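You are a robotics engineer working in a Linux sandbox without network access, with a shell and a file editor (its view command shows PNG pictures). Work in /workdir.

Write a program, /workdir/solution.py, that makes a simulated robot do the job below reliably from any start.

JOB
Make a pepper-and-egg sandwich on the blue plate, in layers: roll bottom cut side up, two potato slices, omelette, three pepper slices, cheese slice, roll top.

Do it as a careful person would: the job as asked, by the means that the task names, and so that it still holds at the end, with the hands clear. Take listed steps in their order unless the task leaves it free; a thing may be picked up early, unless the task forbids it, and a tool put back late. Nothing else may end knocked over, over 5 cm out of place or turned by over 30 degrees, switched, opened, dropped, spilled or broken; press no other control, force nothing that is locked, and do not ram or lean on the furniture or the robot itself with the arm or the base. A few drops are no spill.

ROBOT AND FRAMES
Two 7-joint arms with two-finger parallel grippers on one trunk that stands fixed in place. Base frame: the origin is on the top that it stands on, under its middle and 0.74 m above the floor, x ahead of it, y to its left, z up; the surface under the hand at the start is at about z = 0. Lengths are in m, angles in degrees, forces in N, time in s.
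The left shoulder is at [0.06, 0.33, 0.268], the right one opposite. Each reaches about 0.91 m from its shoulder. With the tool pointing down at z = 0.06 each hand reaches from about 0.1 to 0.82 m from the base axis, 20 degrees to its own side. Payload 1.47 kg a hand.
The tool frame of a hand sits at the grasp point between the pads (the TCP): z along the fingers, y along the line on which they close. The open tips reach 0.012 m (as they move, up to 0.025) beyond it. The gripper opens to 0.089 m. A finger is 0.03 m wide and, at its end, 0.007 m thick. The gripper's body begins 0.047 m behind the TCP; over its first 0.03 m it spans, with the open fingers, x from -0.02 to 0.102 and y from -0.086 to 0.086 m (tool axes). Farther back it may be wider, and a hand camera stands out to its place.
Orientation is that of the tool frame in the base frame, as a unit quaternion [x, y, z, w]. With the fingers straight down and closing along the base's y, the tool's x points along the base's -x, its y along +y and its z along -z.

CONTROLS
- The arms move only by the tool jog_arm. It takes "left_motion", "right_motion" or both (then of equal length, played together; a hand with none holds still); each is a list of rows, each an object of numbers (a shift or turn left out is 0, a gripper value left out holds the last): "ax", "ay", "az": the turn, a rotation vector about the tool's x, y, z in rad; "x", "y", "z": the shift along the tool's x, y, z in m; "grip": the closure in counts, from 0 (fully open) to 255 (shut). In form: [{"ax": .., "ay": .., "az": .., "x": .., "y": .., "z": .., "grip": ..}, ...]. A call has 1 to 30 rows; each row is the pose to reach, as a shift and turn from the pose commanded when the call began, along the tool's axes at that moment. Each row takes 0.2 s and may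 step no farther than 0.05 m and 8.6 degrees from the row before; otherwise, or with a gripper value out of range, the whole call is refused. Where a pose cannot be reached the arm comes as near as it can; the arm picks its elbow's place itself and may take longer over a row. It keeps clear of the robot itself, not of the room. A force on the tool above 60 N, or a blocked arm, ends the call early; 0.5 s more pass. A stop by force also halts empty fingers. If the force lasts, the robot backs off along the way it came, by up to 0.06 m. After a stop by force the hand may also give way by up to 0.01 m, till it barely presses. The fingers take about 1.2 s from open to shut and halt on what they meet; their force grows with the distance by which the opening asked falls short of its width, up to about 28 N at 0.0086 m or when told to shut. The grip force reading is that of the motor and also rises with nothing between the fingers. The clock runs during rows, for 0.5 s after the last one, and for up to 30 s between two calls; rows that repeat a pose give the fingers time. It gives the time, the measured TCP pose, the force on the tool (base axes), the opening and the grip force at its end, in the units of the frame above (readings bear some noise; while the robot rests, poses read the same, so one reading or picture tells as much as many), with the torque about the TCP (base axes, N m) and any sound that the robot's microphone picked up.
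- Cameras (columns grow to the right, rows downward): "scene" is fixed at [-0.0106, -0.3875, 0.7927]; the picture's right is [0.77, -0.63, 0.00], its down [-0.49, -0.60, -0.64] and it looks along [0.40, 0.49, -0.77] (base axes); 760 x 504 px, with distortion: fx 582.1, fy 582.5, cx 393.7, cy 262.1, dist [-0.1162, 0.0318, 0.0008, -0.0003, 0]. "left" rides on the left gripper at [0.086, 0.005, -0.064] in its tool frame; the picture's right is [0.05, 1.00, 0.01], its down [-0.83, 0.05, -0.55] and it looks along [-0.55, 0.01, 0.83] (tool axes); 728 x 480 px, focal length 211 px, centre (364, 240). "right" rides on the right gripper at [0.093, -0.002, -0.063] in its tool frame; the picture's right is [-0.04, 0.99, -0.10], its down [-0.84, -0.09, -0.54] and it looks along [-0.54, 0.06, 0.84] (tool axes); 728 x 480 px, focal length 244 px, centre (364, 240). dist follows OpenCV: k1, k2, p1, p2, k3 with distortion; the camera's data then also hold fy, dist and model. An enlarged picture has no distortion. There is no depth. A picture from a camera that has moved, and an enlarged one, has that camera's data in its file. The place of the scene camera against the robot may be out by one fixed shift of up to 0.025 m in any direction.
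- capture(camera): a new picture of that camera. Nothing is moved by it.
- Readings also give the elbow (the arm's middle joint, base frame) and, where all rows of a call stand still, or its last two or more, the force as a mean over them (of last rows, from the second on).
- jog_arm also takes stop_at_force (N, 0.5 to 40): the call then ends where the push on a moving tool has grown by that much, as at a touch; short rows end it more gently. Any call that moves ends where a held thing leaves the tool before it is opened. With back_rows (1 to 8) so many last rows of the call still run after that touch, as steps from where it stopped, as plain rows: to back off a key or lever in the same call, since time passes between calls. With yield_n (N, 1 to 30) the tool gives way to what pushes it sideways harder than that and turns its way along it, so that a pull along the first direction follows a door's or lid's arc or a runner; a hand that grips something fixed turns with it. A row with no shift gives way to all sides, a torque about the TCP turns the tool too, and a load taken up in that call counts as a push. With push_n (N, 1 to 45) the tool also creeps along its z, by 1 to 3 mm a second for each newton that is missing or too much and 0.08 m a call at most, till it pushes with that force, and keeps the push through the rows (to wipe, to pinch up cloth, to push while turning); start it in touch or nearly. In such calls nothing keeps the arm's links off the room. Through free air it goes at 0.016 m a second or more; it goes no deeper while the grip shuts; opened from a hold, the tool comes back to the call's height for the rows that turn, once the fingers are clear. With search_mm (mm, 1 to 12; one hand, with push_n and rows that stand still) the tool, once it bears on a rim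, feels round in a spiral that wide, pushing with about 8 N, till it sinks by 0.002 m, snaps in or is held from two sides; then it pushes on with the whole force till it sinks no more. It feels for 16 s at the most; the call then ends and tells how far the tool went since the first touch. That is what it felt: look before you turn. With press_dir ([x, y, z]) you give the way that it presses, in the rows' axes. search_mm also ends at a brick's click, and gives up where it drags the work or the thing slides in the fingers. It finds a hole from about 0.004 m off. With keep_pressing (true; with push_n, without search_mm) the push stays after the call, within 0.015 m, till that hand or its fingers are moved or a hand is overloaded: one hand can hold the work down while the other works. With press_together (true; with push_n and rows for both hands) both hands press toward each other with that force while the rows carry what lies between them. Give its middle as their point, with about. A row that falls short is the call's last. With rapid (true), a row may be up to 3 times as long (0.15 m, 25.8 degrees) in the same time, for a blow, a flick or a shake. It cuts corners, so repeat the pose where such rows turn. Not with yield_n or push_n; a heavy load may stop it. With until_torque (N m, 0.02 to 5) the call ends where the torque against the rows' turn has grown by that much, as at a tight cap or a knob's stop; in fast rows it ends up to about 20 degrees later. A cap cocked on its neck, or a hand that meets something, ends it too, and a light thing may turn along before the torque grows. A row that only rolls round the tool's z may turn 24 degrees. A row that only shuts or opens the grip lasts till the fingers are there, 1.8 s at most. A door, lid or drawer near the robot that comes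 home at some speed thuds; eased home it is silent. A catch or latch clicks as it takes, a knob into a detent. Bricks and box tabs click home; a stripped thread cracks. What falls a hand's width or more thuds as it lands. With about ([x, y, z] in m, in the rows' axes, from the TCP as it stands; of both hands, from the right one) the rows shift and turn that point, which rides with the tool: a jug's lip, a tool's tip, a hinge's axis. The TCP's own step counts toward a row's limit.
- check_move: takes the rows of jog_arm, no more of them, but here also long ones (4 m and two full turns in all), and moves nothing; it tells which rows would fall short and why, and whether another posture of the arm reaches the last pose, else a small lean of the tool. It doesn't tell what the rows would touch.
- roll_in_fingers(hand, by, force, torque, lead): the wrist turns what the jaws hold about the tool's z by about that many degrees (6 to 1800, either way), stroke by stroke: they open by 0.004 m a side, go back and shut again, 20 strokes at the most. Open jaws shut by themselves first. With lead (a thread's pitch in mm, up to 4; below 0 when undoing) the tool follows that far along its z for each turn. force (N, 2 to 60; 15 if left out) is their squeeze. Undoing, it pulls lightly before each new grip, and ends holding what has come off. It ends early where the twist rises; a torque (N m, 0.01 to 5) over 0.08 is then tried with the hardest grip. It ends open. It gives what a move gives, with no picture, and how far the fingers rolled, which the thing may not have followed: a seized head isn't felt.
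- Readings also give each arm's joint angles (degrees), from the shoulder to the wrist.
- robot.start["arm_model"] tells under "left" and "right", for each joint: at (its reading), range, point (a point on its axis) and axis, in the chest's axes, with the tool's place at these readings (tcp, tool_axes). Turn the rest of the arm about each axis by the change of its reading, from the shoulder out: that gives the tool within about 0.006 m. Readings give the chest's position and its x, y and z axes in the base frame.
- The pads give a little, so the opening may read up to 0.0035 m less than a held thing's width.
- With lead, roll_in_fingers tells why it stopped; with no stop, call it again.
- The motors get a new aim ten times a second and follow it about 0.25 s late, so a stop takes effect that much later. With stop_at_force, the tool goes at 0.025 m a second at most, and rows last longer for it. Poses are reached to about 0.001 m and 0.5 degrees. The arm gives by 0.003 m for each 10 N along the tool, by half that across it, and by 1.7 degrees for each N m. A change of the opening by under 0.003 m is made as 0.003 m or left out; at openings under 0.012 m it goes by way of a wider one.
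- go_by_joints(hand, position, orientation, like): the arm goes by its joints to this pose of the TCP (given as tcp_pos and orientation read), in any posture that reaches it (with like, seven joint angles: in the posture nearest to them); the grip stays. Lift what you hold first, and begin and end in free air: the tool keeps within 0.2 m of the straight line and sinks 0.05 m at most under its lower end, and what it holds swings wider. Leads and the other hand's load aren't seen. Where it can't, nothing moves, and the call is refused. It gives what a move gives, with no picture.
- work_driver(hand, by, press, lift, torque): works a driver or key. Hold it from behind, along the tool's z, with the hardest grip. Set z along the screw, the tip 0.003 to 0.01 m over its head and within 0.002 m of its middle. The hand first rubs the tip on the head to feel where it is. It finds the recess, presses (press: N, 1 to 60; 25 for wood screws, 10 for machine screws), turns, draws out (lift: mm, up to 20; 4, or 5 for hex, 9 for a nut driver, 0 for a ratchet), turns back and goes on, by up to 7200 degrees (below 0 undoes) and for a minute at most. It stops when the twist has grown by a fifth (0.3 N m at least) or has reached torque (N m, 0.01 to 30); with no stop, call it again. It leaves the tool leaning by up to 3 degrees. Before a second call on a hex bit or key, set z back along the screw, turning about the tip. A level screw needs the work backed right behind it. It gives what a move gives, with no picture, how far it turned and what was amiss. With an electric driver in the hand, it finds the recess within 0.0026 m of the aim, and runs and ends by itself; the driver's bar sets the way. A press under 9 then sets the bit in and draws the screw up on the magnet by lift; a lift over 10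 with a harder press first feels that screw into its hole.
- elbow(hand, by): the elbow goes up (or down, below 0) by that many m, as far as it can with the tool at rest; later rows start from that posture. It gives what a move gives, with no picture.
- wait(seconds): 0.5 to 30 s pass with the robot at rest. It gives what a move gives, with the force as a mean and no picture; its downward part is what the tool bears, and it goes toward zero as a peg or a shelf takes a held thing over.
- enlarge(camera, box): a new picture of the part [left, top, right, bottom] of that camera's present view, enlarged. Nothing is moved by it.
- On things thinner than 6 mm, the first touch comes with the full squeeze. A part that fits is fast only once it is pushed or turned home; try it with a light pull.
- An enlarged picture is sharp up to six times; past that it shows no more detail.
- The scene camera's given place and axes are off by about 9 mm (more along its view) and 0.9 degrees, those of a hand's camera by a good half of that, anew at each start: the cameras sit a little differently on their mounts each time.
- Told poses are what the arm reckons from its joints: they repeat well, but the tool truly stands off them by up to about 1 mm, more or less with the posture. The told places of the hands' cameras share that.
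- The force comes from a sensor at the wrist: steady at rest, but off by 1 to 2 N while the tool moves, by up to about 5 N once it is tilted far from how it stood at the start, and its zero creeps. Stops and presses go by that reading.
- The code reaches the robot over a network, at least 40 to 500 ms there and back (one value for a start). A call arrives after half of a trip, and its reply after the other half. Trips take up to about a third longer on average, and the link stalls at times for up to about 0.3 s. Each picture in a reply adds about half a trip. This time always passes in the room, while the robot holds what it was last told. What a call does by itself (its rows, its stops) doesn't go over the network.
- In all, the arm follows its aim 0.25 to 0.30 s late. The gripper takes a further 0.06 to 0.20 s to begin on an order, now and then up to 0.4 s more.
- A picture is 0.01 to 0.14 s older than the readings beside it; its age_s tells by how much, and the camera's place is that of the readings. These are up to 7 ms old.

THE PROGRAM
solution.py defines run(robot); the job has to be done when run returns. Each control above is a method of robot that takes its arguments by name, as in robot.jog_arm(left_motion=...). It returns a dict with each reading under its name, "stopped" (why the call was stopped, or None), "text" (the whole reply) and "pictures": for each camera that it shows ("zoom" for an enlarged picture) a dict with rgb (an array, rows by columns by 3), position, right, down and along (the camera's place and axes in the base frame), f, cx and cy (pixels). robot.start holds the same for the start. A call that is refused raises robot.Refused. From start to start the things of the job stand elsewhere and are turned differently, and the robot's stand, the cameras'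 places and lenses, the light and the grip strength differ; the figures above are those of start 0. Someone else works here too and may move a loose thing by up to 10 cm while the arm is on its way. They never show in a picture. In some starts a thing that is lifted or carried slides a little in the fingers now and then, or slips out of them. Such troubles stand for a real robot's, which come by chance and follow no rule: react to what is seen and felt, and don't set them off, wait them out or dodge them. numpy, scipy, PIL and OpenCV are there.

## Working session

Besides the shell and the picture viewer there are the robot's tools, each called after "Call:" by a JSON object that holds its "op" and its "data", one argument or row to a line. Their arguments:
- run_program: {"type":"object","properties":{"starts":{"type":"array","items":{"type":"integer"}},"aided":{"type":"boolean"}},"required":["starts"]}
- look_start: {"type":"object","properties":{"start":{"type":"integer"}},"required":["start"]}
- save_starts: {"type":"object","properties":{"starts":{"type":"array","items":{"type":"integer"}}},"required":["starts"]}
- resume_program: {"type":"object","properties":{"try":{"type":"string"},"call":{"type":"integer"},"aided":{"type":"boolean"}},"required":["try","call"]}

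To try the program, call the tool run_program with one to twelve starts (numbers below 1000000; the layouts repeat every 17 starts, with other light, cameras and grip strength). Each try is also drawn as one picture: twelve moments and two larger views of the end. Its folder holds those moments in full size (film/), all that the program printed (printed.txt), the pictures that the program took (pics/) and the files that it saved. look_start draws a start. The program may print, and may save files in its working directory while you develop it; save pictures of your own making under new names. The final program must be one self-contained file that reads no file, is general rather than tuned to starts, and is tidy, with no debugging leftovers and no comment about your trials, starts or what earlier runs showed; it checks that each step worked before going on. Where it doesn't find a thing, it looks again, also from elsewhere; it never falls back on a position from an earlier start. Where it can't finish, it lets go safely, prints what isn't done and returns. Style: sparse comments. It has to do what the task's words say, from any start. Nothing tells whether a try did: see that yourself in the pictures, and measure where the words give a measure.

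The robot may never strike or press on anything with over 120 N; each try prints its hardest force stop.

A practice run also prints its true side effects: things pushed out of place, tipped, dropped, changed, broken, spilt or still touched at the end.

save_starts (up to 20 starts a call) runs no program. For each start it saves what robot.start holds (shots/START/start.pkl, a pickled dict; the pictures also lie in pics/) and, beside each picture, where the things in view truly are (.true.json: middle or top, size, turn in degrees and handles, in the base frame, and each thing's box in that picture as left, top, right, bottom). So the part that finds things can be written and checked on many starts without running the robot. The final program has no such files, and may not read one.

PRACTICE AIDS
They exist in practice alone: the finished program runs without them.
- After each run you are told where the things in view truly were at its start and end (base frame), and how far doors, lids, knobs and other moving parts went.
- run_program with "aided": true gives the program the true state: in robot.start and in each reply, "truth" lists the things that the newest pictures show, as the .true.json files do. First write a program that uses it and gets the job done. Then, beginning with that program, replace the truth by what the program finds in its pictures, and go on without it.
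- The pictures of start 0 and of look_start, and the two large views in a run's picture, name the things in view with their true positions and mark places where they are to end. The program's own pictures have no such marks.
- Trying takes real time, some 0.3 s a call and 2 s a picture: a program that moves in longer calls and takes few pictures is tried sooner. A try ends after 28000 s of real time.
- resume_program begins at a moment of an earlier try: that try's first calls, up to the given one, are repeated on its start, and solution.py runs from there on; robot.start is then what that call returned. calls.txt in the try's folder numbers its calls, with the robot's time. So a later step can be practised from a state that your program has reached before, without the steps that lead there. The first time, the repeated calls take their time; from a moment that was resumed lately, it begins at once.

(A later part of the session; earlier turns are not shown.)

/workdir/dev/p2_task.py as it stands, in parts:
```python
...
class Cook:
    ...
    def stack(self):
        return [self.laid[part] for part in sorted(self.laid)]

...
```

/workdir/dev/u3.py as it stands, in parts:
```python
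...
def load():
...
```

```bash
cd /workdir; sed -n 1,420p dev/p2_task.py
```

```text
# ---------------------------------------------------------------- moving

class Setback(Exception):
    """A step did not work, but may on another go."""


class NotSeen(Exception):
    """A thing was not found from anywhere."""


POSTS = np.array([[0.06, 0.33], [0.06, -0.33], [0.03, 0.0]])  # the arms' columns and the mast between them
FAR_LIMIT = 0.6                                               # the hand's camera stays short of the wall
TRAVEL_HEIGHT = 0.15
FINGER_WIDTH, FINGER_THICKNESS = 0.03, 0.0075
UNDERSIDE = np.array([[x, y, -0.047] for x in (-0.02, 0.02, 0.06, 0.102) for y in (-0.07, -0.035, 0, 0.035, 0.07)])


def downward(yaw, pitch=0.0):
    return turn(yaw) @ DOWNWARD @ turn(pitch, "y")


def above(pos, height):
    return np.r_[pos[:2], max(pos[2], height)]


class Hand:
    def __init__(self, robot, side):
        self.robot, self.side, self.reply = robot, side, robot.start
        self.sign = 1 if side == "left" else -1
        self.shoulder = np.array([0.06, 0.33 * self.sign])
        self.asked, self.home = self.opening, (self.pos, self.rot)
        self.shortfalls = 0
        picture = robot.capture(camera=side)["pictures"][side]
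        axes = Rotation.from_matrix(np.c_[picture["right"], picture["down"], picture["along"]]).as_matrix()
        self.told = Mount(self.rot.T @ (picture["position"] - self.pos), self.rot.T @ axes)
        self.mount = replace(self.told)

    def read(self, name):
        return np.array(self.reply[f"{self.side}_{name}"], float)

    @property
    def pos(self):
        return self.read("tcp_pos")

    @property
    def rot(self):
        return Rotation.from_quat(self.read("orientation")).as_matrix()

    @property
    def opening(self):
        return float(self.read("gripper_width"))

    @property
    def squeeze(self):
        return float(self.read("gripper_force"))

    def holds(self):
        """Whether something is between the jaws; a faint squeeze is read several times."""
        if self.asked >= OPEN:
            return False
        squeezes = [self.squeeze]
        while np.mean(squeezes) < 0.35 + 0.9 / len(squeezes):
            if len(squeezes) == 6:
                return False
            self.wait()
            squeezes.append(self.squeeze)
        return True

    def look(self):
        picture = self.robot.capture(camera=self.side)["pictures"][self.side]
        rot = np.c_[picture["right"], picture["down"], picture["along"]] @ self.told.rot.T
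        return View(picture, self.mount, picture["position"] - rot @ self.told.pos, rot, self.opening)

    def ease(self, pos):
        """How far a place lies inside the ring that this hand reaches from above."""
        radius = np.linalg.norm(pos[:2] - self.shoulder)
        return min(radius - 0.2, 0.71 - radius, 0.06)

    def bearing(self, pos):
        dx, dy = pos[:2] - self.shoulder
        return np.degrees(np.arctan2(dy, dx))

    def wrist(self, pos, rot):
        """About where the last joint stands in that pose, with the elbow up."""
        yaw = np.degrees(np.arctan2(-rot[1, 0], -rot[0, 0]))
        return self.sign * (yaw - self.bearing(pos)) % 360 - 180

    def awkwardness(self, pos, rot):
        wrist, camera = self.wrist(pos, rot), (pos + 0.12 * rot[:, 0])[:2]
        return (abs(wrist + 70) / 180 + max(abs(wrist) - 160, 0) / 10 + 100 * max(camera[0] - FAR_LIMIT, 0)
                + 60 * max(0.16 - np.linalg.norm(POSTS - camera, axis=1).min(), 0))

    def way(self, pos, rot, heading=None):
        """A way that turns as the wrist allows: the pose at each share of it, and its whole turn.
        It is straight, or curves so as to end along a heading."""
        start, start_rot = self.pos, self.rot
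        joint = self.read("joint angles")[6]
        wrist = joint + wrap(self.wrist(start, start_rot) - joint, 360)
        goal = (self.wrist(pos, rot) + 200) % 360 - 200
        yaw = self.bearing(pos) - self.bearing(start) + self.sign * (goal - wrist)
        lean = Rotation.from_matrix((turn(yaw) @ start_rot).T @ rot).as_rotvec()
        late = np.zeros(3) if heading is None else heading * ((pos - start) @ heading)

        def pose(share):
            early = share if heading is None else share * (2 - share)
            return (start + early * (pos - start - late) + share ** 2 * late,
                    turn(early * yaw) @ start_rot @ spin(early * lean))

        return pose, abs(yaw) + np.degrees(np.linalg.norm(lean))

    def row(self, pos, rot):
        values = *(self.rot.T @ (pos - self.pos)), *Rotation.from_matrix(self.rot.T @ rot).as_rotvec()
        return dict(zip(("x", "y", "z", "ax", "ay", "az"), map(float, values)))

    def is_at(self, pos, rot):
        return np.linalg.norm(pos - self.pos) < 0.008 and Rotation.from_matrix(self.rot.T @ rot).magnitude() < 0.05

    def reaches(self, places, rot):
        pose, _ = self.way(places[0], rot)
        rows = [self.row(*pose(share)) for share in (0.25, 0.5, 0.75)] + [self.row(pos, rot) for pos in places]
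        return "fall short" not in self.robot.check_move(**{f"{self.side}_motion": rows})["text"]

    def jog(self, rows, **options):
        try:
            self.reply = self.robot.jog_arm(**{f"{self.side}_motion": rows}, **options)
        except self.robot.Refused as refusal:
            raise Setback(f"a move was refused ({refusal})") from refusal
        return not self.reply["stopped"]

    def wait(self, seconds=0.5):
        self.reply = self.robot.wait(seconds=seconds)

    def glide(self, pos, rot=None, step=0.04, heading=None, **options):
        """Goes to a pose. False if it was stopped."""
        pos = np.array(pos, float)
        pose, degrees = self.way(pos, self.rot if rot is None else rot, heading)
        rows = max(np.linalg.norm(pos - self.pos) / step, degrees / 7.5) * (1 if heading is None else 1.3)
        if options:
            shares = np.linspace(0, 1, int(rows) + 2)[1:]
        else:
            shares = (1 - np.cos(np.linspace(0, np.pi, int(rows * np.pi / 2) + 3)[1:])) / 2
        for part in np.array_split(shares, np.ceil(len(shares) / 30)):
            if not self.jog([self.row(*pose(share)) for share in part], **options):
                return False
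            if not self.is_at(*pose(part[-1])):
                self.shortfalls += 1
                raise Setback(f"the {self.side} hand does not reach {pos.round(3)}")
        return True

    def move(self, pos, rot=None, step=0.04):
        if not self.glide(pos, rot, step):
            raise Setback(f"the {self.side} hand was {self.reply['stopped']}")

    def raise_elbow(self):
        if abs(self.read("joint angles")[2]) > 25:
            try:
                self.reply = self.robot.elbow(hand=self.side, by=0.3)
            except self.robot.Refused:
                pass

    def rise(self):
        if self.pos[2] < TRAVEL_HEIGHT - 0.02:
            self.move(above(self.pos, TRAVEL_HEIGHT - 0.01), step=0.025)

    def travel(self, pos, rot):
        """Takes the empty hand to a pose by way of free air."""
        self.rise()
        self.raise_elbow()
        try:
            self.move(above(pos, TRAVEL_HEIGHT), rot)
        except Setback:
            self.raise_elbow()
            self.move(above(pos, TRAVEL_HEIGHT), rot)
        self.raise_elbow()
        if pos[2] < TRAVEL_HEIGHT:
            self.move(pos, rot)

    def park(self):
        pos, rot = np.array([0.33, 0.54 * self.sign, 0.27]), downward(110 * self.sign)
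        if not self.is_at(pos, rot):
            self.travel(pos, rot)

    def feel(self, pos, force=2.0, step=1.5 * MM):
        """Creeps toward a place; tells whether it touched something. An early touch has to be felt twice."""
        for _ in range(2):
            if self.glide(pos, step=step, stop_at_force=force):
                return False
            if np.linalg.norm(pos - self.pos) < 0.009:
                break
        return True

    def free_side(self):
        """With one finger resting on something: on which side of the tool's y the other one is."""
        torque = self.read("torque")
        self.move(self.pos + self.rot[:, 2] * MM)
        side = 1 if (self.read("torque") - torque) @ self.rot[:, 0] > 0 else -1
        self.move(self.pos - self.rot[:, 2] * MM)
        return side

    def set_opening(self, opening):
        self.asked = min(opening, OPEN)
        if not self.jog([{"grip": float(255 * (1 - self.asked / OPEN))}] * 3):
            self.wait(1.0)

    def settle(self):
        """Waits till the jaws are at rest."""
        for _ in range(8):
            opening, squeeze = self.opening, self.squeeze
            self.wait()
            if abs(self.opening - opening) < 0.6 * MM and abs(self.squeeze - squeeze) < 1.5:
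                break

    def pinch(self, opening):
        """Closes in one go, since jaws that halt just short of the opening asked drive on hard; then eases off.
        Tells whether it holds something."""
        for asked in (opening, opening - 3.5 * MM):
            self.set_opening(asked)
            self.settle()
            if self.opening - asked > 2.8 * MM:
                self.set_opening(self.opening - 2.1 * MM)
            if self.holds():
                return True
        return False


# ---------------------------------------------------------------- the job

# Each part in its order: what it is, and where it goes along the roll, counted away from the griddle.
PARTS = ((BOTTOM, 0), (POTATO, 0.036), (POTATO, -0.036), (OMELETTE, 0), (PEPPER, 0.036), (PEPPER, 0),
         (PEPPER, -0.036), (CHEESE, 0), (LID, 0))
WANTED = Counter([PLATE, GRIDDLE, *(kind for kind, _ in PARTS)])
WORK_AREA = ((0.09, 0.68), (-0.52, 0.47))
SURVEY = (((0.39, 0.12, 0.30), 0, 22), ((0.37, 0.0, 0.27), 90, 0),
          ((0.37, 0.13, 0.27), 170, 12), ((0.36, 0.20, 0.22), 255, 10))  # for the left hand; mirrored for the right
SURE = 0.55
FLOOR = 4 * MM  # of the plate, over its foot
RIMS = {GRIDDLE: 4 * MM, PLATE: 15 * MM}
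PINCH = {BOTTOM: 8.5 * MM, POTATO: 3.8 * MM, OMELETTE: 4.6 * MM, PEPPER: 4.1 * MM, CHEESE: 3.2 * MM,
         LID: 8.5 * MM}  # how far under its seen width the jaws are sent
GRIP_ANGLES = {POTATO: {0: 0, 90: 4 * MM, 25: 6 * MM, -25: 6 * MM, 55: 8 * MM, -55: 8 * MM},
               PEPPER: {0: 0, 90: 7 * MM}}  # each with the room that it has to win


@dataclass
class Grip:
    merit: float
    manner: tuple
    foot: np.ndarray  # on the thing's underside, midway between the fingers
    rot: np.ndarray
    width: float
    opening: float

    def tcp(self, rot, height, opening):
        """Where the TCP is when the finger tips stand that high over the thing's underside."""
        up = -self.rot[:, 2]
        return self.foot + up * (height + abs(rot[:, 0] @ up) * FINGER_WIDTH / 2) - rot[:, 2] * tip_reach(opening)


def excludes(known, find):
    """Whether a find is a known thing over again, or would lie within it."""
    if (known.kind in RIMS) != (find.kind in RIMS) or not known.covers(find.pos):
        return False
    alike = 0.7 < find.size[1] / known.size[1] < 1.4 and 0.7 < find.size[0] / known.size[0] < 1.4
    return alike and find.covers(known.pos) or known.foot - 0.01 < find.pos[2] < known.top


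def likeliest(merits, missing):
    """Of the finds, those that agree with each other and have the most merit together."""
    ranked = sorted(merits, key=merits.get, reverse=True)
    rivals = [{better, worse} for better, worse in combinations(ranked, 2) if excludes(better, worse)]
    choices = [[]]
    for first in ranked:
        chosen = [first]
        for thing in ranked:
            if (thing is not first and sum(other.kind is thing.kind for other in chosen) < missing[thing.kind]
                    and not any({thing, other} in rivals for other in chosen)):
                chosen.append(thing)
        choices.append(chosen)
    return max(choices, key=lambda chosen: sum(map(merits.get, chosen)))


class Cook:
    def __init__(self, robot):
        self.hands = [Hand(robot, "right"), Hand(robot, "left")]
        self.hand = self.hands[0]
        self.things = []
        self.laid = {}
        self.plate = None
        self.board = 0.0
        self.onward = np.array([0.0, 1.0, 0.0])
        self.roll_openings = {BOTTOM: 0, LID: 0}
        self.tried = Counter()
        self.doubts = 0
        self.slipped = False

    @property
    def stack(self):
        return [self.laid[part] for part in sorted(self.laid)]

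    @property
    def top_layer(self):
        return [thing for thing in self.stack if thing.kind is self.stack[-1].kind]

    def known(self, kind):
        return [thing for thing in self.things if thing.kind is kind]

    def use(self, hand):
        for other in self.hands:
            if other is not hand:
                other.park()
        self.hand = hand

    def hands_for(self, pos):
        return sorted(self.hands, key=lambda hand: -hand.ease(pos) - 0.01 * hand.sign * pos[1]
                      - 0.001 * (hand is self.hand))

    # -------- finding things

    def survey_views(self, shift):
        views = []
        for hand in self.hands:
            self.use(hand)
            hand.park()
            for pos, yaw, pitch in SURVEY:
                hand.travel((pos + np.array(shift)) * [1, hand.sign, 1], downward(yaw * hand.sign, pitch))
                views.append(hand.look())
        return views

    def calibrate(self, views):
        """Finds the plate, and from it how the cameras truly sit."""
        mounts = [hand.mount for hand in self.hands]
        for view in views[::len(SURVEY)]:
            for hand in self.hands:
                hand.mount.pos, hand.mount.rot = hand.told.pos, hand.told.rot
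            plate = Plan([view], 0.02, WORK_AREA).guesses(PLATE, 1)[0]
            fit([plate], views, [slack((20, 20, 15))], (15, 15, 10, 8, 5, 3, 2, 1, 1), mounts)
            if sum(support(plate, [view])[0] < SURE for view in views) <= 1:
                self.board = plate.foot
                return True
        return False

    def first_survey(self):
        for shift in ((0, 0, 0), (-0.04, 0.02, 0.02), (0.04, -0.04, 0)):
            views = self.survey_views(shift)
            if self.calibrate(views):
                self.update(views, WORK_AREA)
                things = [thing for thing in self.things if thing.kind is not GRIDDLE]
                fit(things, views, [free_slack(thing) for thing in things], (3, 2, 1.5, 1, 1),
                    [hand.mount for hand in self.hands])
                for griddle, plate in zip(self.known(GRIDDLE), self.known(PLATE)):
                    self.onward = plate.pos - griddle.pos
                return
        raise NotSeen("no blue plate is to be seen")

    def unhidden(self, views, height):
        """The views without those layers of the sandwich that may hide a thing at that height."""
        return [view.without([thing for thing in self.stack if thing.top > height + 3 * MM]) for view in views]

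    def is_gone(self, thing, views, least=0.8):
        """Whether near views show enough of the thing's place, and not the thing."""
        views = self.unhidden([view for view in views if np.linalg.norm(view.pos - thing.pos) < 0.33], thing.peak)
        return (support(thing, views)[1] > least
                and refit(thing, views, slack((2, 2, 1), yaw=2, size=0.005), (2, 1.5, 1))[0] < SURE - 0.15)

    def fallen(self, kind, views, area):
        """Candidates that lean on the sandwich or on a rim, as (belief, thing)."""
        if kind is PEPPER:
            known = [thing for thing in self.things + self.stack if thing.kind is kind]
            guesses = red_lumps([view.without(known) for view in views], [*area, (self.board, self.board + 0.085)])
        else:
            plan = Plan(views, (self.board + self.level(kind)) / 2 + 0.012, area)
            guesses = [replace(guess, rot=guess.rot @ turn(pitch, "y"))
                       for guess in plan.guesses(kind, 8) for pitch in (-25, 25)
                       if self.plate.distance([guess.pos])[0] < 0.04]
        for guess in guesses:
            clear = self.unhidden(views, guess.peak)
            for _ in range(2):
                score, guess = refit(replace(guess, size=np.array(kind.size)), clear,
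                                     slack((12, 12, 12), (30, 20), 20, 0.025), (10, 7, 5, 3, 2, 1.5, 1))
            yield score - 0.04, guess.unrolled() if kind is PEPPER else guess

    def add_finds(self, kinds, views, area, sure=SURE):
        found = []
        for kind in kinds:
            heights = [self.board + height for height in {CHEESE: (0.024, 0), PLATE: (0,)}.get(kind, (0.002,))]
            if self.stack and kind not in RIMS:
                heights.append(self.level(kind))
                found += self.fallen(kind, views, area)
            for height in heights:
                found += search(kind, self.unhidden(views, height + kind.size[2]), height, area, WANTED[kind] + 6)
        missing = self.missing()
        merits = {thing: score - sure for score, thing in found if score > sure and thing.kind in missing and all(
            other in self.stack and other.top < thing.pos[2] and belief(other, views) < score
            for other in self.things + self.stack if excludes(other, thing))}
        self.things += likeliest(merits, missing)

    def missing(self):
        return WANTED - Counter(thing.kind for thing in self.things + self.stack)

    def update(self, views, area, sure=SURE):
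        """Forgets what has left its place, and searches the area for all that is missing."""
        self.things = [thing for thing in self.things if not self.is_gone(thing, views)]
        if PLATE in self.missing():
            self.add_finds([PLATE], views, area)
        for plate in self.known(PLATE):
            for thing in self.stack:
                swing = turn(wrap(plate.yaw - self.plate.yaw))
                thing.pos = np.r_[plate.pos[:2], self.plate.pos[2]] + swing @ (thing.pos - self.plate.pos)
                thing.rot = swing @ thing.rot
            self.plate = plate
            gone = [thing for thing in self.top_layer if self.is_gone(thing, views)]
            self.add_finds(self.missing(), views, area, sure)
            gone = [thing for thing in gone if not any(
                other.pos[2] > thing.top and other.distance([thing.pos])[0] < 0.02 for other in self.things)]
            self.laid = {part: thing for part, thing in self.laid.items() if thing not in gone}
            self.add_finds({thing.kind for thing in gone}, views, area)

    def look_around(self, place):
```

```bash
cd /workdir; sed -n 420,760p dev/p2_task.py
```

```text
    def look_around(self, place):
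        centre = np.r_[np.clip(place[:2], (0.27, -0.42), (0.48, 0.36)), 0.2]
        if self.hand.ease(centre) < 0.02:
            self.use(self.hands_for(centre)[0])
        views = []
        for wrist in (40, 110, 180):
            self.hand.travel(centre, downward(self.hand.bearing(centre) + self.hand.sign * wrist))
            views.append(self.hand.look())
        self.update(views, [(middle - 0.22, middle + 0.22) for middle in place[:2]])

    def find(self, kind):
        """The loose things of a kind; if none is known, all food is sorted out anew from elsewhere."""
        for shift, sure in (((0.03, 0.08, -0.03), SURE), ((-0.05, 0.02, -0.04), SURE - 0.08)):
            if not self.known(kind):
                self.things = [thing for thing in self.things if thing.kind in RIMS]
                self.update(self.survey_views(shift), WORK_AREA, sure)
        if not self.known(kind):
            raise NotSeen(f"no {kind.name} is to be seen")
        return self.known(kind)

    def let_go(self):
        """Sets down what the hand still holds, right where it is, and lifts the open hand."""
        hand = self.hand
        if hand.holds():
            hand.feel(np.r_[hand.pos[:2], self.board], step=3 * MM)
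            hand.set_opening(hand.opening + 0.02)
        hand.rise()
        if hand.opening < OPEN - 3 * MM:
            hand.set_opening(OPEN)

    def lose(self, thing, place, why):
        if thing in self.things:
            self.things.remove(thing)
        self.let_go()
        self.look_around(place)
        raise Setback(f"the {thing.kind.name} {why}")

    # -------- picking

    def room(self, thing, points):
        """The least distance from the points to what stands round the thing; if in it, the taller the worse."""
        room = 1.0
        for other in self.things + self.stack:
            low = points[points[:, 2] < other.top - 3 * MM]
            if other is not thing and len(low):
                distance = other.distance(low)
                if other.kind in RIMS and other.covers(thing.pos):
                    distance = -distance - RIMS[other.kind]
                room = min(room, distance.min() if distance.min() > 0 else (low[:, 2].min() - other.top) / 3)
        return room

    def plan_grip(self, thing):
        finger = np.array([[x * FINGER_WIDTH / 2, y, 0] for x in (-1, 0, 1) for y in (0, FINGER_THICKNESS)])
        grips = []
        for angle, cost in GRIP_ANGLES.get(thing.kind, {0: 0}).items():
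            rot = thing.rot @ downward(angle)
            width = 2 * np.max(thing.ring() @ turn(angle)[:2, 1])
            if thing.kind is PEPPER and angle:
                width -= 1.1 * MM  # its ends taper
            for shift in (0, -0.009, 0.009):
                foot = thing.pos + rot @ [shift, 0, thing.size[2] / 2]
                rooms = np.array([self.room(thing, foot + side * (finger + [0, width / 2, 0]) @ rot.T)
                                  for side in (-1, 1)])
                gaps = np.clip(rooms / 2, 2.5 * MM, (7, 3.5)[self.tried.total() // 2 % 2] * MM)
                merit = (min(*rooms, 12 * MM, 3 * rooms.min() - 7 * MM) - cost - 0.3 * abs(shift)
                         - 2.5 * MM * self.tried[angle, shift] ** 2)
                grips.append(Grip(merit, (angle, shift), foot + rot[:, 1] * (gaps[1] - gaps[0]) / 2, rot,
                                  width, width + gaps.sum()))
        return max(grips, key=lambda grip: grip.merit)

    def clashes(self, pos, rot):
        """Whether the gripper's body would meet something in that pose."""
        points = pos + UNDERSIDE @ rot.T
        return any(np.any((thing.distance(points) < 0.008) & (points[:, 2] < thing.top + 4 * MM))
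                   for thing in self.things + self.stack)

    def twists(self, grip):
        """The turns of the tool against a grip in which the hand can make it, the handiest first."""
        twists = [turn(flip) @ turn(lean, "y") for flip in (0, 180) for lean in range(-20, 31, 10)]
        for twist in sorted(twists, key=lambda twist: slant(twist) / 8 + max(slant(grip.rot @ twist) - 30, 0) / 4
                            + self.hand.awkwardness(grip.foot, grip.rot @ twist)):
            rot = grip.rot @ twist
            hover, pos = (grip.tcp(rot, height, grip.opening) for height in (0.05, 0))
            if not self.clashes(pos, rot) and self.hand.reaches([above(hover, TRAVEL_HEIGHT), hover, pos], rot):
                yield twist

    def choose_hand(self, grip):
        """Takes a hand that can make the grip and returns its twist; others where a move has fallen short."""
        for hand in sorted(self.hands_for(grip.foot), key=lambda hand: hand.shortfalls):
            self.use(hand)
            hand.rise()
            hand.raise_elbow()
            twists = list(islice(self.twists(grip), hand.shortfalls + 1))
            if twists:
                return twists[-1]
        raise Setback(f"no hand reaches {grip.foot.round(3)}")

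    def confirm(self, thing, sure):
        """Measures the thing anew from close by, unless the sandwich hides it."""
        views = self.unhidden([self.hand.look()], thing.peak)
        if support(thing, views)[1] < 0.4:
            return thing
        score, seen = refit(thing, views, slack((4, 4, 0.7), (0.5, 0.5), 4, 0.02), (3, 2, 1.5, 1))
        if score < sure or np.linalg.norm(seen.pos - thing.pos) > 0.007:
            self.lose(thing, thing.pos, "is no longer where it was seen")
        return seen

    def clear_height(self, thing):
        """How far over the thing's underside open fingers are clear of it and of the sandwich beside it."""
        return max([thing.size[2]] + [other.top - thing.foot + 0.05 * np.sin(np.radians(thing.tilt))
                                      for other in self.stack if other.distance([thing.pos])[0] < 0.06])

    def nudge(self, thing, grip):
        """Pushes or drags the thing away from the ledge that a finger has come down on."""
        hand, across = self.hand, self.hand.rot[:, 1] * [1, 1, 0]
        rooms = {side: self.room(thing, grip.foot[None] + side * across * (grip.opening / 2 + FINGER_THICKNESS))
                 for side in (-1, 1)}
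        side = max(rooms, key=rooms.get) if min(rooms.values()) < 5 * MM else hand.free_side()
        clear = (grip.opening - grip.width) / 2 + FINGER_THICKNESS + 1.5 * MM
        if rooms[side] > clear + 0.01 or not self.plate.covers(thing.pos):
            hand.feel(hand.pos + side * across * clear + UP * 0.5 * MM, 3.0, 3 * MM)
            hand.feel(hand.pos - UP * 4 * MM)
            hand.feel(hand.pos + side * across * 0.012 - UP * MM, 6.0, 3 * MM)

    def pick(self, thing):
        """Grips the thing; returns its pose in the tool's frame."""
        grip = self.plan_grip(thing)
        self.tried[grip.manner] += 1
        twist = self.choose_hand(grip)
        hand, height, rot = self.hand, thing.size[2], grip.rot @ twist
        clear = self.clear_height(thing)
        hand.travel(grip.tcp(rot, max(height + 0.04, clear + 0.015), OPEN), rot)
        seen = self.confirm(thing, SURE - 0.1)
        change = seen.rot @ thing.rot.T
        grip = replace(grip, foot=seen.pos + change @ (grip.foot - thing.pos), rot=change @ grip.rot,
                       width=grip.width * np.sqrt(seen.size[1] / thing.size[1]))
        thing.pos, thing.rot = seen.pos, seen.rot

        rot, up = grip.rot @ twist, thing.rot[:, 2]
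        asked = grip.width - PINCH[thing.kind]
        closed = asked + 2.5 * MM
        if thing.kind in self.roll_openings:  # a roll that has kept a dent is not pinched deeper by as much
            asked = closed = self.roll_openings[thing.kind] = max(asked, self.roll_openings[thing.kind] - 0.6 * MM)
        if thing.kind is CHEESE:
            hand.set_opening(0.025)
            hand.move(grip.tcp(rot, clear + 0.008, 0.025), rot, 0.02)
            if not hand.feel(grip.tcp(rot, -2 * MM, 0.025)):
                self.lose(thing, thing.pos, "is not felt where it was seen")
            error = up * ((hand.pos - grip.tcp(rot, height, 0.025)) @ up)
            grip.foot, thing.pos = grip.foot + error, thing.pos + error
            hand.move(hand.pos + up * 0.003)
            hand.set_opening(grip.opening)
            touched = hand.feel(grip.tcp(rot, 0, closed))
        else:
            hand.set_opening(grip.opening)
            hand.move(grip.tcp(rot, clear + 0.006, grip.opening), rot, 0.02)
            touched = hand.feel(grip.tcp(rot, -3.5 * MM, grip.opening), step=2 * MM)
        short = (hand.pos - grip.tcp(rot, 0, grip.opening)) @ up
        if short > 0.3 * height + 0.5 * MM + 1.5 * MM * self.tried.total():
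            self.nudge(thing, grip)
            self.lose(thing, thing.pos, "has something in the fingers' way")
        spare = 0.6 * MM if thing.kind in (CHEESE, LID) or short > 4 * MM else 2 * MM
        if touched:
            hand.move(hand.pos + up * (tip_reach(closed) - tip_reach(grip.opening) + spare))
        elif thing.kind is not CHEESE:
            hand.move(grip.tcp(rot, spare, closed))
        self.confirm(thing, SURE - 0.25)
        if not hand.pinch(asked):
            hand.set_opening(grip.opening)
            self.lose(thing, thing.pos, "was not caught")
        self.things.remove(thing)
        held = replace(thing, pos=hand.rot.T @ (thing.pos - hand.pos) * [1, 0, 1], rot=hand.rot.T @ thing.rot)
        hand.glide(hand.pos + up * 1.5 * MM)  # the jaws may shift as they take the weight
        hand.settle()
        return held

    # -------- placing

    def in_hand(self, held):
        return replace(held, pos=self.hand.pos + self.hand.rot @ held.pos, rot=self.hand.rot @ held.rot)

    def carry(self, held, pos, rot, step, heading=None):
        for _ in range(3):
            arrived = self.hand.glide(pos, rot, step, heading)
            if not arrived:
                self.hand.settle()
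            if not self.hand.holds():
                self.slipped = True
                self.lose(held, self.hand.pos, "slipped out of the fingers")
            if arrived:
                return
        raise Setback(f"the {held.kind.name} cannot be carried on")

    def level(self, kind):
        return max([thing.top for thing in self.stack if thing.kind is not kind] + [self.plate.foot + FLOOR])

    def target(self, thing, part):
        """Where that part is to lie: over the roll's axis, spaced from what is already there of its layer.
        A slice that stands on edge is to lean so that it tips over."""
        base = self.laid.get(0, self.plate)
        axis = base.rot[:, 0] * (1 if base.rot[:, 0] @ self.onward > 0 else -1)
        drifts = [(other.pos - base.pos) @ axis - PARTS[index][1]
                  for index, other in self.laid.items() if other.kind is thing.kind]
        along = PARTS[part][1] + np.mean(drifts or 0)
        pos = np.r_[(base.pos + along * axis)[:2], self.level(thing.kind) + thing.size[2] / 2]
        rot = turn(base.yaw + 90 * (thing.kind is PEPPER)) @ turn(35 * (thing.size[2] > thing.size[1]), "x")
        return replace(thing, pos=pos, rot=rot)

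    def lies_well(self, thing, target):
        leeway = min(1 + 0.2 * self.tried.total(), 2)
        return (np.linalg.norm(thing.pos - target.pos) < 0.007 * leeway and max(thing.tilt, target.tilt) < 6
                and (thing.kind is POTATO or abs(wrap(thing.yaw - target.yaw)) < 9 * leeway))

    def tool_pose(self, held, target):
        """The handier of the tool's two poses that lay the thing there."""
        rot = target.rot @ held.rot.T
        if held.kind is POTATO:  # any turn will do, so the fingers keep to the roll's sides
            rot = turn(wrap(target.yaw - np.degrees(np.arctan2(rot[1, 0], rot[0, 0])))) @ rot
        rot = min((rot, turn(180) @ rot), key=lambda option: self.hand.awkwardness(target.pos, option))
        return target.pos - rot @ held.pos, rot

    def bring(self, held, pos, rot):
        """Carries the thing over a place, clear of all that stands about, and along the sandwich at the end."""
        thing = self.in_hand(held)
        height = self.hand.pos[2] - thing.to_base(thing.corners(SLAB))[:, 2].min() + 0.018 + max(
            self.board + 0.025, *(other.peak for other in self.things + self.stack))
        if self.hand.pos[2] < height - 0.004:
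            self.carry(held, above(self.hand.pos, height), None, 0.015)
        if not self.hand.is_at(above(pos, self.hand.pos[2]), rot):
            self.carry(held, above(pos, self.hand.pos[2]), rot, 0.04, turn(self.plate.yaw)[:, 0])

    def lay(self, held, pos, rot):
        """Sets the thing down by touch and lets go; returns where it was left."""
        hand = self.hand
        self.bring(held, pos, rot)
        self.carry(held, pos + UP * 0.009, rot, 0.01)
        hand.feel(pos - UP * 0.007, 1.8, 1.2 * MM)
        thing = self.in_hand(held)
        hand.glide(hand.pos + UP * 0.6 * MM)
        hand.set_opening(max(hand.opening, held.size[1]) + 0.008)
        hand.move(hand.pos - hand.rot[:, 2] * 0.065, step=0.015)
        hand.set_opening(OPEN)
        return thing

    def place(self, held, target):
        """Brings the thing lengthwise over the plate, sees that the plate is still there, and lays it.
        If it comes off the sandwich, the hand goes aside instead to see that the layer under it is in order."""
        hand, origin = self.hand, (self.hand.pos, self.hand.rot)
        pos, rot = self.tool_pose(held, target)
        halt, watched = self.tool_pose(held, replace(target, rot=turn(self.plate.yaw))), [self.plate]
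        if self.top_layer and self.plate.covers(self.in_hand(held).pos):
            halt = max((pos + side * 0.075 * self.plate.rot[:, 1] for side in (-1, 1)),
                       key=lambda place: 20 * hand.ease(place) - hand.awkwardness(place, rot) + 2 * place[0]), rot
            watched += self.top_layer
        try:
            self.bring(held, *halt)
            views = [hand.look().without([self.in_hand(held)])]
            if self.doubts < 2 and any(self.is_gone(thing, views, 0.4) for thing in watched):
                self.doubts += 1
                raise Setback("the sandwich is not as it was left")
            return self.lay(held, pos, rot)
        except Setback:
            if hand.holds():
                self.things.append(self.lay(held, *origin))
                self.look_around(target.pos)
            raise

    def check(self, thing, target):
        """Looks how the thing has come to lie; returns it if that will do."""
        if abs(thing.pos[2] - target.pos[2]) > 6.5 * MM:
            self.lose(thing, target.pos, "did not touch down at the height expected")
        thing = lying(thing.kind, np.r_[thing.pos[:2], target.pos[2]], thing.yaw, thing.size)
        score, thing = refit(thing, [self.hand.look()], slack((5, 5, 1), (1, 1), 5, 0.005),
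                             shifts=np.array([0, -0.12, 0.12]) * thing.size[0])
        if score < SURE - 0.15:
            self.lose(thing, target.pos, "is not seen where it was laid")
        if not self.lies_well(thing, target):
            self.lose(thing, target.pos, "lies askew")
        return thing

    def choose_thing(self, part):
        """One that already lies on the plate, else the one with the most room round it."""
        self.find(PLATE)
        things = self.find(PARTS[part][0])
        nearest = min(things, key=lambda thing: np.linalg.norm(thing.pos - self.target(thing, part).pos))
        if self.plate.covers(nearest.pos):
            return nearest
        return max(things, key=lambda thing: self.plan_grip(thing).merit)

    def add(self, part):
        """Lays the part, unless it already lies well and did not fall there."""
        thing = self.choose_thing(part)
        target = self.target(thing, part)
        if self.lies_well(thing, target) and not self.slipped:
            self.things.remove(thing)
        else:
            self.slipped = False
            thing = self.check(self.place(self.pick(thing), target), target)
        self.laid[part] = thing
        self.tried.clear()
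        self.doubts = 0
        for hand in self.hands:
            hand.shortfalls = 0

    def to_do(self):
        return [part for part in range(len(PARTS)) if part not in self.laid]

    def build(self):
        setbacks = Counter()
        while self.to_do():
            part = self.to_do()[0]
            try:
                if self.plate is None:
                    self.first_survey()
                self.add(part)
            except Setback as setback:
                setbacks[part] += 1
                self.let_go()
                if setbacks[part] == 10:
                    raise
                print(f"Trying again: {setback}.")

    def withdraw(self):
        for hand in sorted(self.hands, key=lambda hand: hand is not self.hand):
            hand.move(above(hand.pos, 0.25))
            hand.travel(*hand.home)


def run(robot):
    cook = Cook(robot)
    try:
        cook.build()
    except (Setback, NotSeen) as trouble:
        print(f"Not finished: {trouble}. Still to be laid: {', '.join(PARTS[part][0].name for part in cook.to_do())}.")
    try:
        cook.withdraw()
    except Setback as trouble:
        print(f"The hands are not back at their resting places: {trouble}.")
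```

```bash
cd /workdir; ls runs | tail -12; ls runs/072_start340000 runs/072_start340000/film; tail -60 runs/072_start340000/notes.txt; cat runs/072_start340000/printed.txt | tail -20
```

```text
071_start65
071_start68
071_start73421
071_start800897
072_start340000
072_start340001
072_start340002
072_start340003
072_start340004
072_start340005
072_start340006
072_start340007
runs/072_start340000:
calls.txt
film
film.png
log.pkl
notes.txt
pics
printed.txt
solution.py

runs/072_start340000/film:
00_0s.png
01_27s.png
02_55s.png
03_99s.png
04_129s.png
05_162s.png
06_201s.png
07_251s.png
08_315s.png
09_414s.png
10_512s.png
11_625s.png
    close t468.2 [243.1 240.5 57.8] w50.0/47.7 g3.9 Fz0.9
    settled t469.3 [243.1 240.5 57.8] w50.0/47.7 g3.9 Fz0.5
  pinch 47.7 True t469.3 [243.1 240.5 57.8] w50.0/47.7 g3.9 Fz0.5 right [-85 -40 152  94  22  52 -48]
    settled t471.3 [242.9 240.4 58.6] w50.0/47.7 g4.1 Fz0.1
  carry [0.2 0.0 1.2] t473.3 [243.1 240.4 110.4] w50.0/47.7 g3.8 Fz-0.2
  carry [-0.7 0.1 -1.2] t476.3 [311.6 47.3 109.2] w50.0/47.7 g3.9 Fz-0.1
  #43 is_gone b0.95 v0.5 d[0.2 0.2 -0.1] blue plate [311.3 48.1 21.0] y106 t0 s[228.1 140.2]
  carry [0.4 -0.4 0.4] t477.6 [312.7 46.8 100.2] w50.0/47.7 g4.2 Fz0.3
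  feel True left [0.0 0.6 6.8] t480.4 [312.3 47.8 90.6] w50.0/47.7 g4.5 Fz0.7
  #44 check b0.76 v1.0 d[0.3 -0.1 0.1] cheese slice [312.2 48.2 70.6] y105 t0 s[126.1 50.9]
GRIP right (0, 0) merit 12.0 gaps 14.0 lean -20
PRINT Trying again: the right hand does not reach [0.158 0.208 0.15 ].
GRIP left (0, 0) merit 9.5 gaps 14.0 lean -20
  #45 confirm b0.73 v1.0 d[-2.5 1.6 -0.2] roll top [167.7 210.9 20.7] y90 t10 s[157.1 57.1]
  feel True left [-0.4 0.0 2.7] t528.4 [166.4 204.6 28.6] w72.1/71.6 g0.3 Fz1.0
  #46 confirm b0.58 v1.0 d[0.4 -0.3 -0.1] roll top [168.0 211.3 20.6] y90 t10 s[157.6 57.3]
    close t531.1 [165.4 204.3 33.9] w49.6/48.8 g1.8 Fz0.4
    settled t532.1 [165.4 204.3 33.9] w50.0/48.8 g1.4 Fz0.3
  pinch 48.8 True t532.1 [165.4 204.3 33.9] w50.0/48.8 g1.4 Fz0.3 left [ 60 -24   9 177 -18  45  -6]
    settled t534.2 [165.0 204.2 34.8] w49.6/48.8 g1.5 Fz-0.6
  carry [0.2 0.0 0.2] t538.1 [165.2 204.2 123.1] w49.6/48.8 g1.2 Fz-0.6
  STOP stopped in row 7 (left hand): the held thing left the tool; the commanded p t540.0 [246.4 180.1 123.6] w49.0/48.8 g0.0 Fz-0.4
    settled t541.0 [246.3 180.1 123.5] w49.0/48.8 g0.0 Fz-0.3
update [47, 48, 49]
    b0.85  blue plate [311.5 47.9 21.1] y106 t0 s[228.0 140.3]
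    b0.68  griddle [354.6 -209.2 16.6] y177 t0 s[256.2 238.2]
    b0.80  roll top [170.9 168.6 20.8] y98 t10 s[159.4 57.8]
    b0.01 S roll bottom [312.2 47.3 25.3] y105 t0 s[160.6 58.6]
    b0.27 S potato slice [302.8 83.9 39.0] y-73 t0 s[62.9 44.8]
    b0.23 S potato slice [322.4 13.8 38.9] y106 t0 s[62.6 45.1]
    b0.46 S omelette [310.3 55.4 51.9] y105 t0 s[139.5 55.2]
    b0.22 S pepper slice [302.7 82.9 63.5] y-165 t0 s[64.0 18.9]
    b0.14 S pepper slice [314.6 49.2 63.3] y-165 t1 s[63.6 18.8]
    b0.16 S pepper slice [321.8 14.5 63.4] y-164 t0 s[62.9 19.7]
    b0.74 S cheese slice [312.2 48.2 70.6] y105 t0 s[126.1 50.9]
PRINT Trying again: the roll top slipped out of the fingers.
GRIP left (0, -0.009) merit 9.3 gaps 7.0 lean -10
  #50 confirm b0.80 v1.0 d[-0.9 0.2 -0.1] roll top [170.8 167.7 20.8] y98 t10 s[159.5 57.5]
  feel True left [0.0 -0.8 2.0] t585.1 [169.1 172.3 27.9] w64.9/64.8 g0.6 Fz0.4
  #51 confirm b0.67 v0.9 d[0.5 -0.2 0.1] roll top [170.9 168.2 20.9] y98 t10 s[160.4 57.7]
    close t588.0 [168.3 173.1 31.7] w50.0/49.2 g2.0 Fz0.7
    settled t589.0 [168.3 173.1 31.7] w50.0/49.2 g1.6 Fz1.3
  pinch 49.2 True t589.0 [168.3 173.1 31.7] w50.0/49.2 g1.6 Fz1.3 left [ 60 -27   5 180 -17  34  -1]
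    settled t591.1 [168.3 173.2 32.8] w50.0/49.2 g2.5 Fz-0.5
  carry [-0.5 0.2 0.2] t593.9 [167.8 173.4 121.2] w50.0/49.2 g2.2 Fz-0.7
  carry [-0.3 -1.5 -0.1] t596.7 [310.4 51.1 121.1] w49.6/49.2 g1.6 Fz-0.6
  #52 is_gone b0.95 v0.7 d[-0.7 0.2 -0.3] blue plate [311.5 47.2 20.8] y105 t0 s[228.1 140.1]
  carry [0.0 1.5 -0.3] t598.2 [310.7 54.1 106.5] w49.6/49.2 g1.3 Fz-0.3
  feel True left [0.2 -0.1 10.0] t601.3 [310.9 52.5 100.8] w50.0/49.2 g2.0 Fz0.5
  #53 check b0.88 v1.0 d[0.5 0.2 0.8] roll top [312.1 47.7 87.4] y105 t0 s[159.6 57.9]
END
   S roll bottom [312.2 47.3 25.3] y105 t0 s[160.6 58.6]
   S potato slice [302.8 83.9 39.0] y-73 t0 s[62.9 44.8]
   S potato slice [322.4 13.8 38.9] y106 t0 s[62.6 45.1]
   S omelette [310.3 55.4 51.9] y105 t0 s[139.5 55.2]
   S pepper slice [302.7 82.9 63.5] y-165 t0 s[64.0 18.9]
   S pepper slice [314.6 49.2 63.3] y-165 t1 s[63.6 18.8]
   S pepper slice [321.8 14.5 63.4] y-164 t0 s[62.9 19.7]
   S cheese slice [312.2 48.2 70.6] y105 t0 s[126.1 50.9]
   S roll top [312.1 47.7 87.4] y105 t0 s[159.6 57.9]
Trying again: the cheese slice slipped out of the fingers.
Trying again: the right hand does not reach [0.158 0.208 0.15 ].
Trying again: the roll top slipped out of the fingers.
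```

View /workdir/runs/072_start340000/film.png

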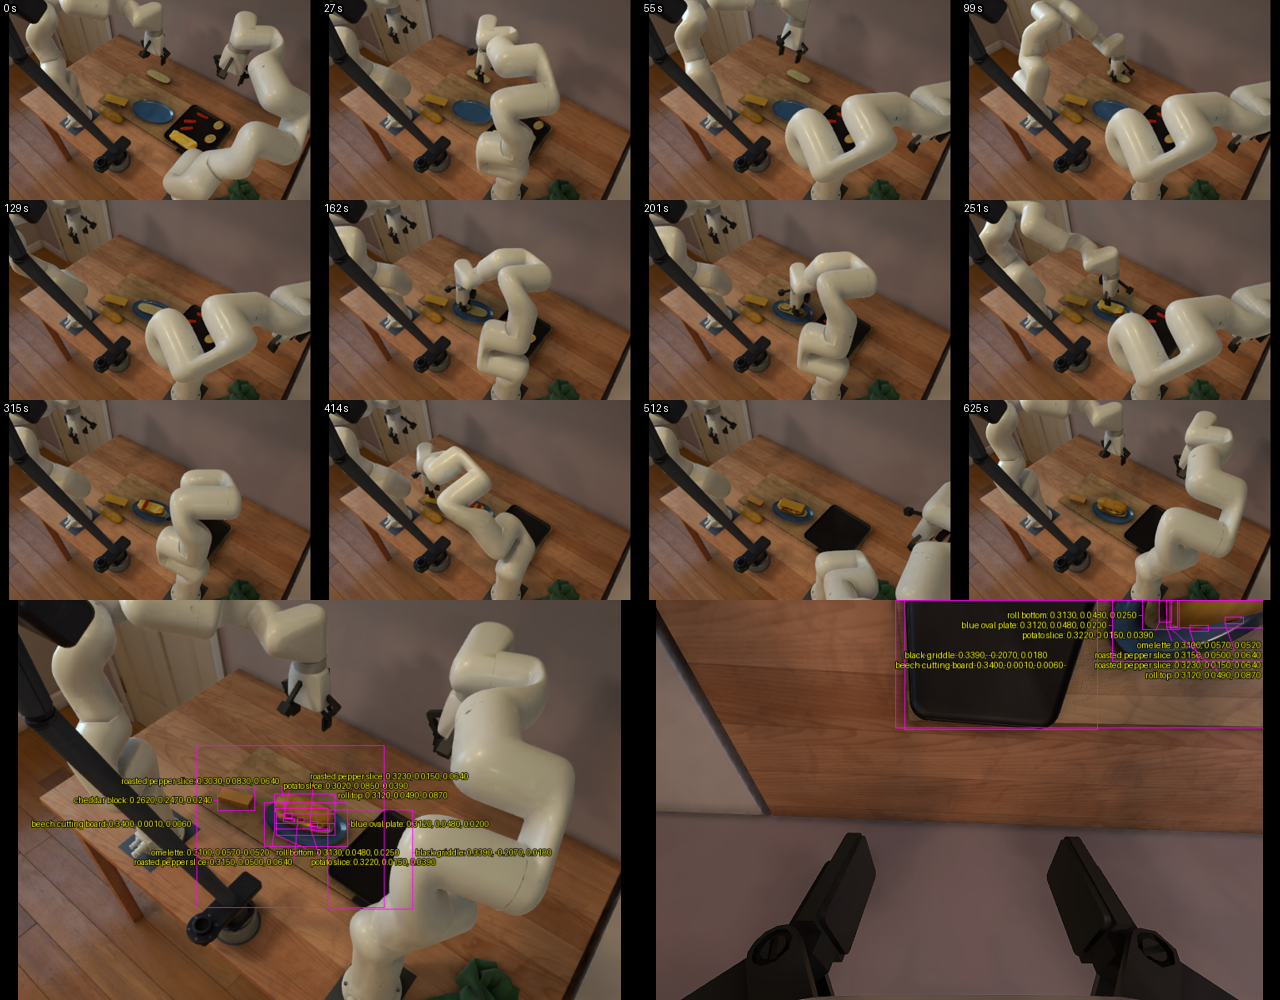

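```bash
cd /workdir; ls runs/072_start340000/pics | tail -30; cat dev/p3_dev.py | head -80; cat dev/layers.py
```

```text
295_right.json
295_right.png
299_right.json
299_right.png
306_right.json
306_right.png
314_right.json
314_right.png
321_right.json
321_right.png
329_right.json
329_right.png
354_left.json
354_left.png
359_left.json
359_left.png
383_left.json
383_left.png
385_left.json
385_left.png
388_left.json
388_left.png
395_left.json
395_left.png
400_left.json
400_left.png
407_left.json
407_left.png
416_left.json
416_left.png


# ---- dev logging
import pickle, sys
LOG=[]; TRUTH=[]; TXT=[]
def note(*a): TXT.append(' '.join(map(str,a)))
def mm(v): return '['+' '.join(f'{x*1000:.1f}' for x in v)+']'
TN={'pepper slice':'roasted pepper slice','blue plate':'blue oval plate','griddle':'black griddle'}
def err(t):
    c=[u for u in TRUTH if u['name']==TN.get(t.kind.name,t.kind.name)]
    s=f'{t.kind.name} {mm(t.pos)} y{t.yaw:.0f} t{t.tilt:.0f} s{mm(t.size[:2])}'
    if not c: return s
    u=min(c,key=lambda u:np.linalg.norm(u['centre']-t.pos))
    return s+f" ERR {mm(t.pos-u['centre'])} y{wrap(t.yaw-u['yaw']):.0f} t{t.tilt-u['tilt']:.0f}"
_look=Hand.look
def look(self):
    class Rb:
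        def capture(_,camera):
            r=robot.capture(camera=camera); p=dict(r['pictures'][camera]); p['rgb']=cv2.imencode('.png',p['rgb'])[1]
            TRUTH[:]=[t for t in r.get('truth',[]) if 'size' in t]
            LOG.append(dict(tag=tag,side=camera,pic=p,pos=self.pos,quat=self.read('orientation'),w=self.opening,truth=list(TRUTH),mount=(self.mount.pos,self.mount.rot),fits=[]))
            return r
    tag=sys._getframe(1).f_code.co_name.replace('survey_views','survey')
    robot=self.robot; self.robot=Rb()
    try: v=_look(self)
    finally: self.robot=robot
    v.index=len(LOG)-1
    return v
Hand.look=look
_belief=belief
_refit=refit
def refit(t0,views,*a,**k):
    b,t=_refit(t0,views,*a,**k); who=sys._getframe(1).f_code.co_name
    if who not in('search','update','<listcomp>','<lambda>','<genexpr>') and len(views)==1:
        note(f'  #{views[-1].index} {who} b{b:.2f} v{support(t,views)[1]:.1f} d{mm((t.pos-t0.pos)@t0.rot)}',err(t)); LOG[views[-1].index]['fits'].append((t.kind.name,t.pos,t.rot,t.size))
    return b,t
def wrapm(cls,name,after):
    f=getattr(cls,name)
    def g(self,*a,**k):
        r=f(self,*a,**k); after(self,r,*a,**k); return r
    setattr(cls,name,g)
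def state(h): return f"t{h.reply['time']} {mm(h.pos)} w{h.opening*1000:.1f}/{h.asked*1000:.1f} g{h.squeeze} Fz{h.read('force')[2]}"
wrapm(Hand,'feel',lambda s,r,pos,*a,**k:note('  feel',r,'left',mm(s.pos-pos),state(s)))
wrapm(Hand,'set_opening',lambda s,r,w:sys._getframe(2).f_code.co_name=='pinch' and note('    close',state(s)))
wrapm(Cook,'choose_hand',lambda s,r,g:note(f'GRIP {s.hand.side} {g.manner} merit {g.merit*1000:.1f} gaps {(g.opening-g.width)*1000:.1f} lean {np.degrees(np.arcsin(-r[2,0])):.0f}'))
wrapm(Hand,'pinch',lambda s,r,w,*a:note(f'  pinch {w*1000:.1f}',r,state(s),s.side,s.read('joint angles').round().astype(int)))
wrapm(Hand,'jog',lambda s,r,rows,**k:(not r and not k) and note('  STOP',s.reply['stopped'][:75],state(s)))
wrapm(Cook,'carry',lambda s,r,h,pos,*a,**k:note('  carry',mm(s.hand.pos-pos),state(s.hand)))
wrapm(Hand,'settle',lambda s,r:note('    settled',state(s)))
wrapm(Hand,'free_side',lambda s,r:note('  free_side',r,state(s)))
def upd(s,r,views,*a,**k):
    note('update',[v.index for v in views])
    TRUTH[:]=sum((LOG[v.index]['truth'] for v in views),[])
    for t in s.things+s.stack:
        note(f'    b{_belief(t,views):.2f}','S' if t in s.stack else '',err(t))
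        for v in views: LOG[v.index]['fits'].append((t.kind.name,t.pos,t.rot,t.size))
wrapm(Cook,'update',upd)
_print=print
def print(*a): note('PRINT',*a); _print(*a)
_run=run
def run(robot):
    try: _run(robot)
    finally:
        pickle.dump(LOG,open('log.pkl','wb')); open('notes.txt','w').write('\n'.join(TXT)+'\n')


_build=Cook.build
def build(self):
    try: _build(self)
    finally:
        note('END'); [note('   S',err(t)) for t in self.stack]
Cook.build=build
import sys,glob,cv2,json,numpy as np
cols=[]
for d in sorted(glob.glob('/workdir/runs/'+sys.argv[1])):
    fs=sorted(glob.glob(d+'/pics/*.png'),key=lambda f:int(f.split('/')[-1].split('_')[0]))
    extra=dict(a.split('=') for a in sys.argv[2:]).get(d.split('start')[-1],'0,0').split(',')
    ims=[]
    for k in (-25-int(extra[0]),-9-int(extra[1]),-1):
        im=cv2.imread(fs[k])[70:330,234:494]; im=(255*(im/255.)**0.7).astype(np.uint8)
        im=cv2.resize(im,(190,190),interpolation=cv2.INTER_AREA); ims.append(im)
    cv2.putText(ims[0],d.split('start')[-1],(4,16),0,.55,(255,255,255),2); cols.append(np.vstack(ims)); print(d[-3:],len(fs),end='; ')
cv2.imwrite('/workdir/dev/o.png',np.hstack(cols))
```

```bash
cd /workdir; grep -n -i -B2 -A14 "cheese slice slipped" runs/072_start340000/notes.txt | head -60; grep -n "STOP" runs/072_start340000/notes.txt; python3 - <<'E'
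import pickle,cv2,numpy as np,sys
sys.path.insert(0,'dev')
from p1_vision import *
L=pickle.load(open('runs/072_start340000/log.pkl','rb'))
ims=[]
for i in [6,35,36,38,40,41,42,45,46,47,48,50]:
    e=L[i]; p=dict(e['pic']); rgb=cv2.imdecode(p['rgb'],1)
    R=np.c_[p['right'],p['down'],p['along']]
    xs=np.arange(0.36,0.10,-0.0008); ys=np.arange(0.37,0.11,-0.0008)
    g=np.stack(np.meshgrid(xs,ys,0.037,indexing='ij'),-1)[:,:,0]
    l=(g-p['position'])@R; px=np.array([p['cx'],p['cy']])+p['f']*l[...,:2]/np.maximum(l[...,2:],1e-3)
    im=cv2.remap(rgb,px.astype(np.float32),None,1)[...,::-1]
    im=(255*(im/255.)**0.6).astype(np.uint8).copy()
    cv2.line(im,(0,int((0.36-0.243)/0.0008)),(400,int((0.36-0.243)/0.0008)),(255,0,0),1)
    cv2.putText(im,f"{i} {e['tag']}",(4,16),0,.55,(255,255,255),2); ims.append(im[:320,:320])
cv2.imwrite('dev/o.png',np.vstack([np.hstack(ims[k:k+4]) for k in (0,4,8)]))
E
```

```text
140-    b0.51 S pepper slice [314.6 49.2 63.3] y-165 t1 s[63.6 18.8]
141-    b0.52 S pepper slice [321.8 14.5 63.4] y-164 t0 s[62.9 19.7]
142:PRINT Trying again: the cheese slice slipped out of the fingers.
143-GRIP right (0, 0) merit 9.5 gaps 14.0 lean -0
144-  #41 confirm b0.88 v1.0 d[-0.4 -0.4 0.2] cheese slice [243.0 240.5 37.3] y107 t0 s[127.9 50.8]
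145-  feel True left [0.1 0.1 7.2] t461.7 [243.1 240.7 65.2] w25.2/25.0 g0.2 Fz0.8
146-  feel False left [-0.0 -0.1 -0.2] t466.5 [243.0 240.5 57.7] w65.3/64.9 g0.2 Fz0.6
147-  #42 confirm b0.85 v1.0 d[-0.5 -0.2 0.3] cheese slice [243.4 240.1 37.8] y107 t0 s[128.6 50.8]
148-    close t468.2 [243.1 240.5 57.8] w50.0/47.7 g3.9 Fz0.9
149-    settled t469.3 [243.1 240.5 57.8] w50.0/47.7 g3.9 Fz0.5
150-  pinch 47.7 True t469.3 [243.1 240.5 57.8] w50.0/47.7 g3.9 Fz0.5 right [-85 -40 152  94  22  52 -48]
151-    settled t471.3 [242.9 240.4 58.6] w50.0/47.7 g4.1 Fz0.1
152-  carry [0.2 0.0 1.2] t473.3 [243.1 240.4 110.4] w50.0/47.7 g3.8 Fz-0.2
153-  carry [-0.7 0.1 -1.2] t476.3 [311.6 47.3 109.2] w50.0/47.7 g3.9 Fz-0.1
154-  #43 is_gone b0.95 v0.5 d[0.2 0.2 -0.1] blue plate [311.3 48.1 21.0] y106 t0 s[228.1 140.2]
155-  carry [0.4 -0.4 0.4] t477.6 [312.7 46.8 100.2] w50.0/47.7 g4.2 Fz0.3
156-  feel True left [0.0 0.6 6.8] t480.4 [312.3 47.8 90.6] w50.0/47.7 g4.5 Fz0.7
127:  STOP stopped in row 7 (right hand): the held thing left the tool; the commanded  t413.5 [244.3 242.1 108.7] w48.3/47.9 g0.0 Fz0.4
169:  STOP stopped in row 7 (left hand): the held thing left the tool; the commanded p t540.0 [246.4 180.1 123.6] w49.0/48.8 g0.0 Fz-0.4
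```

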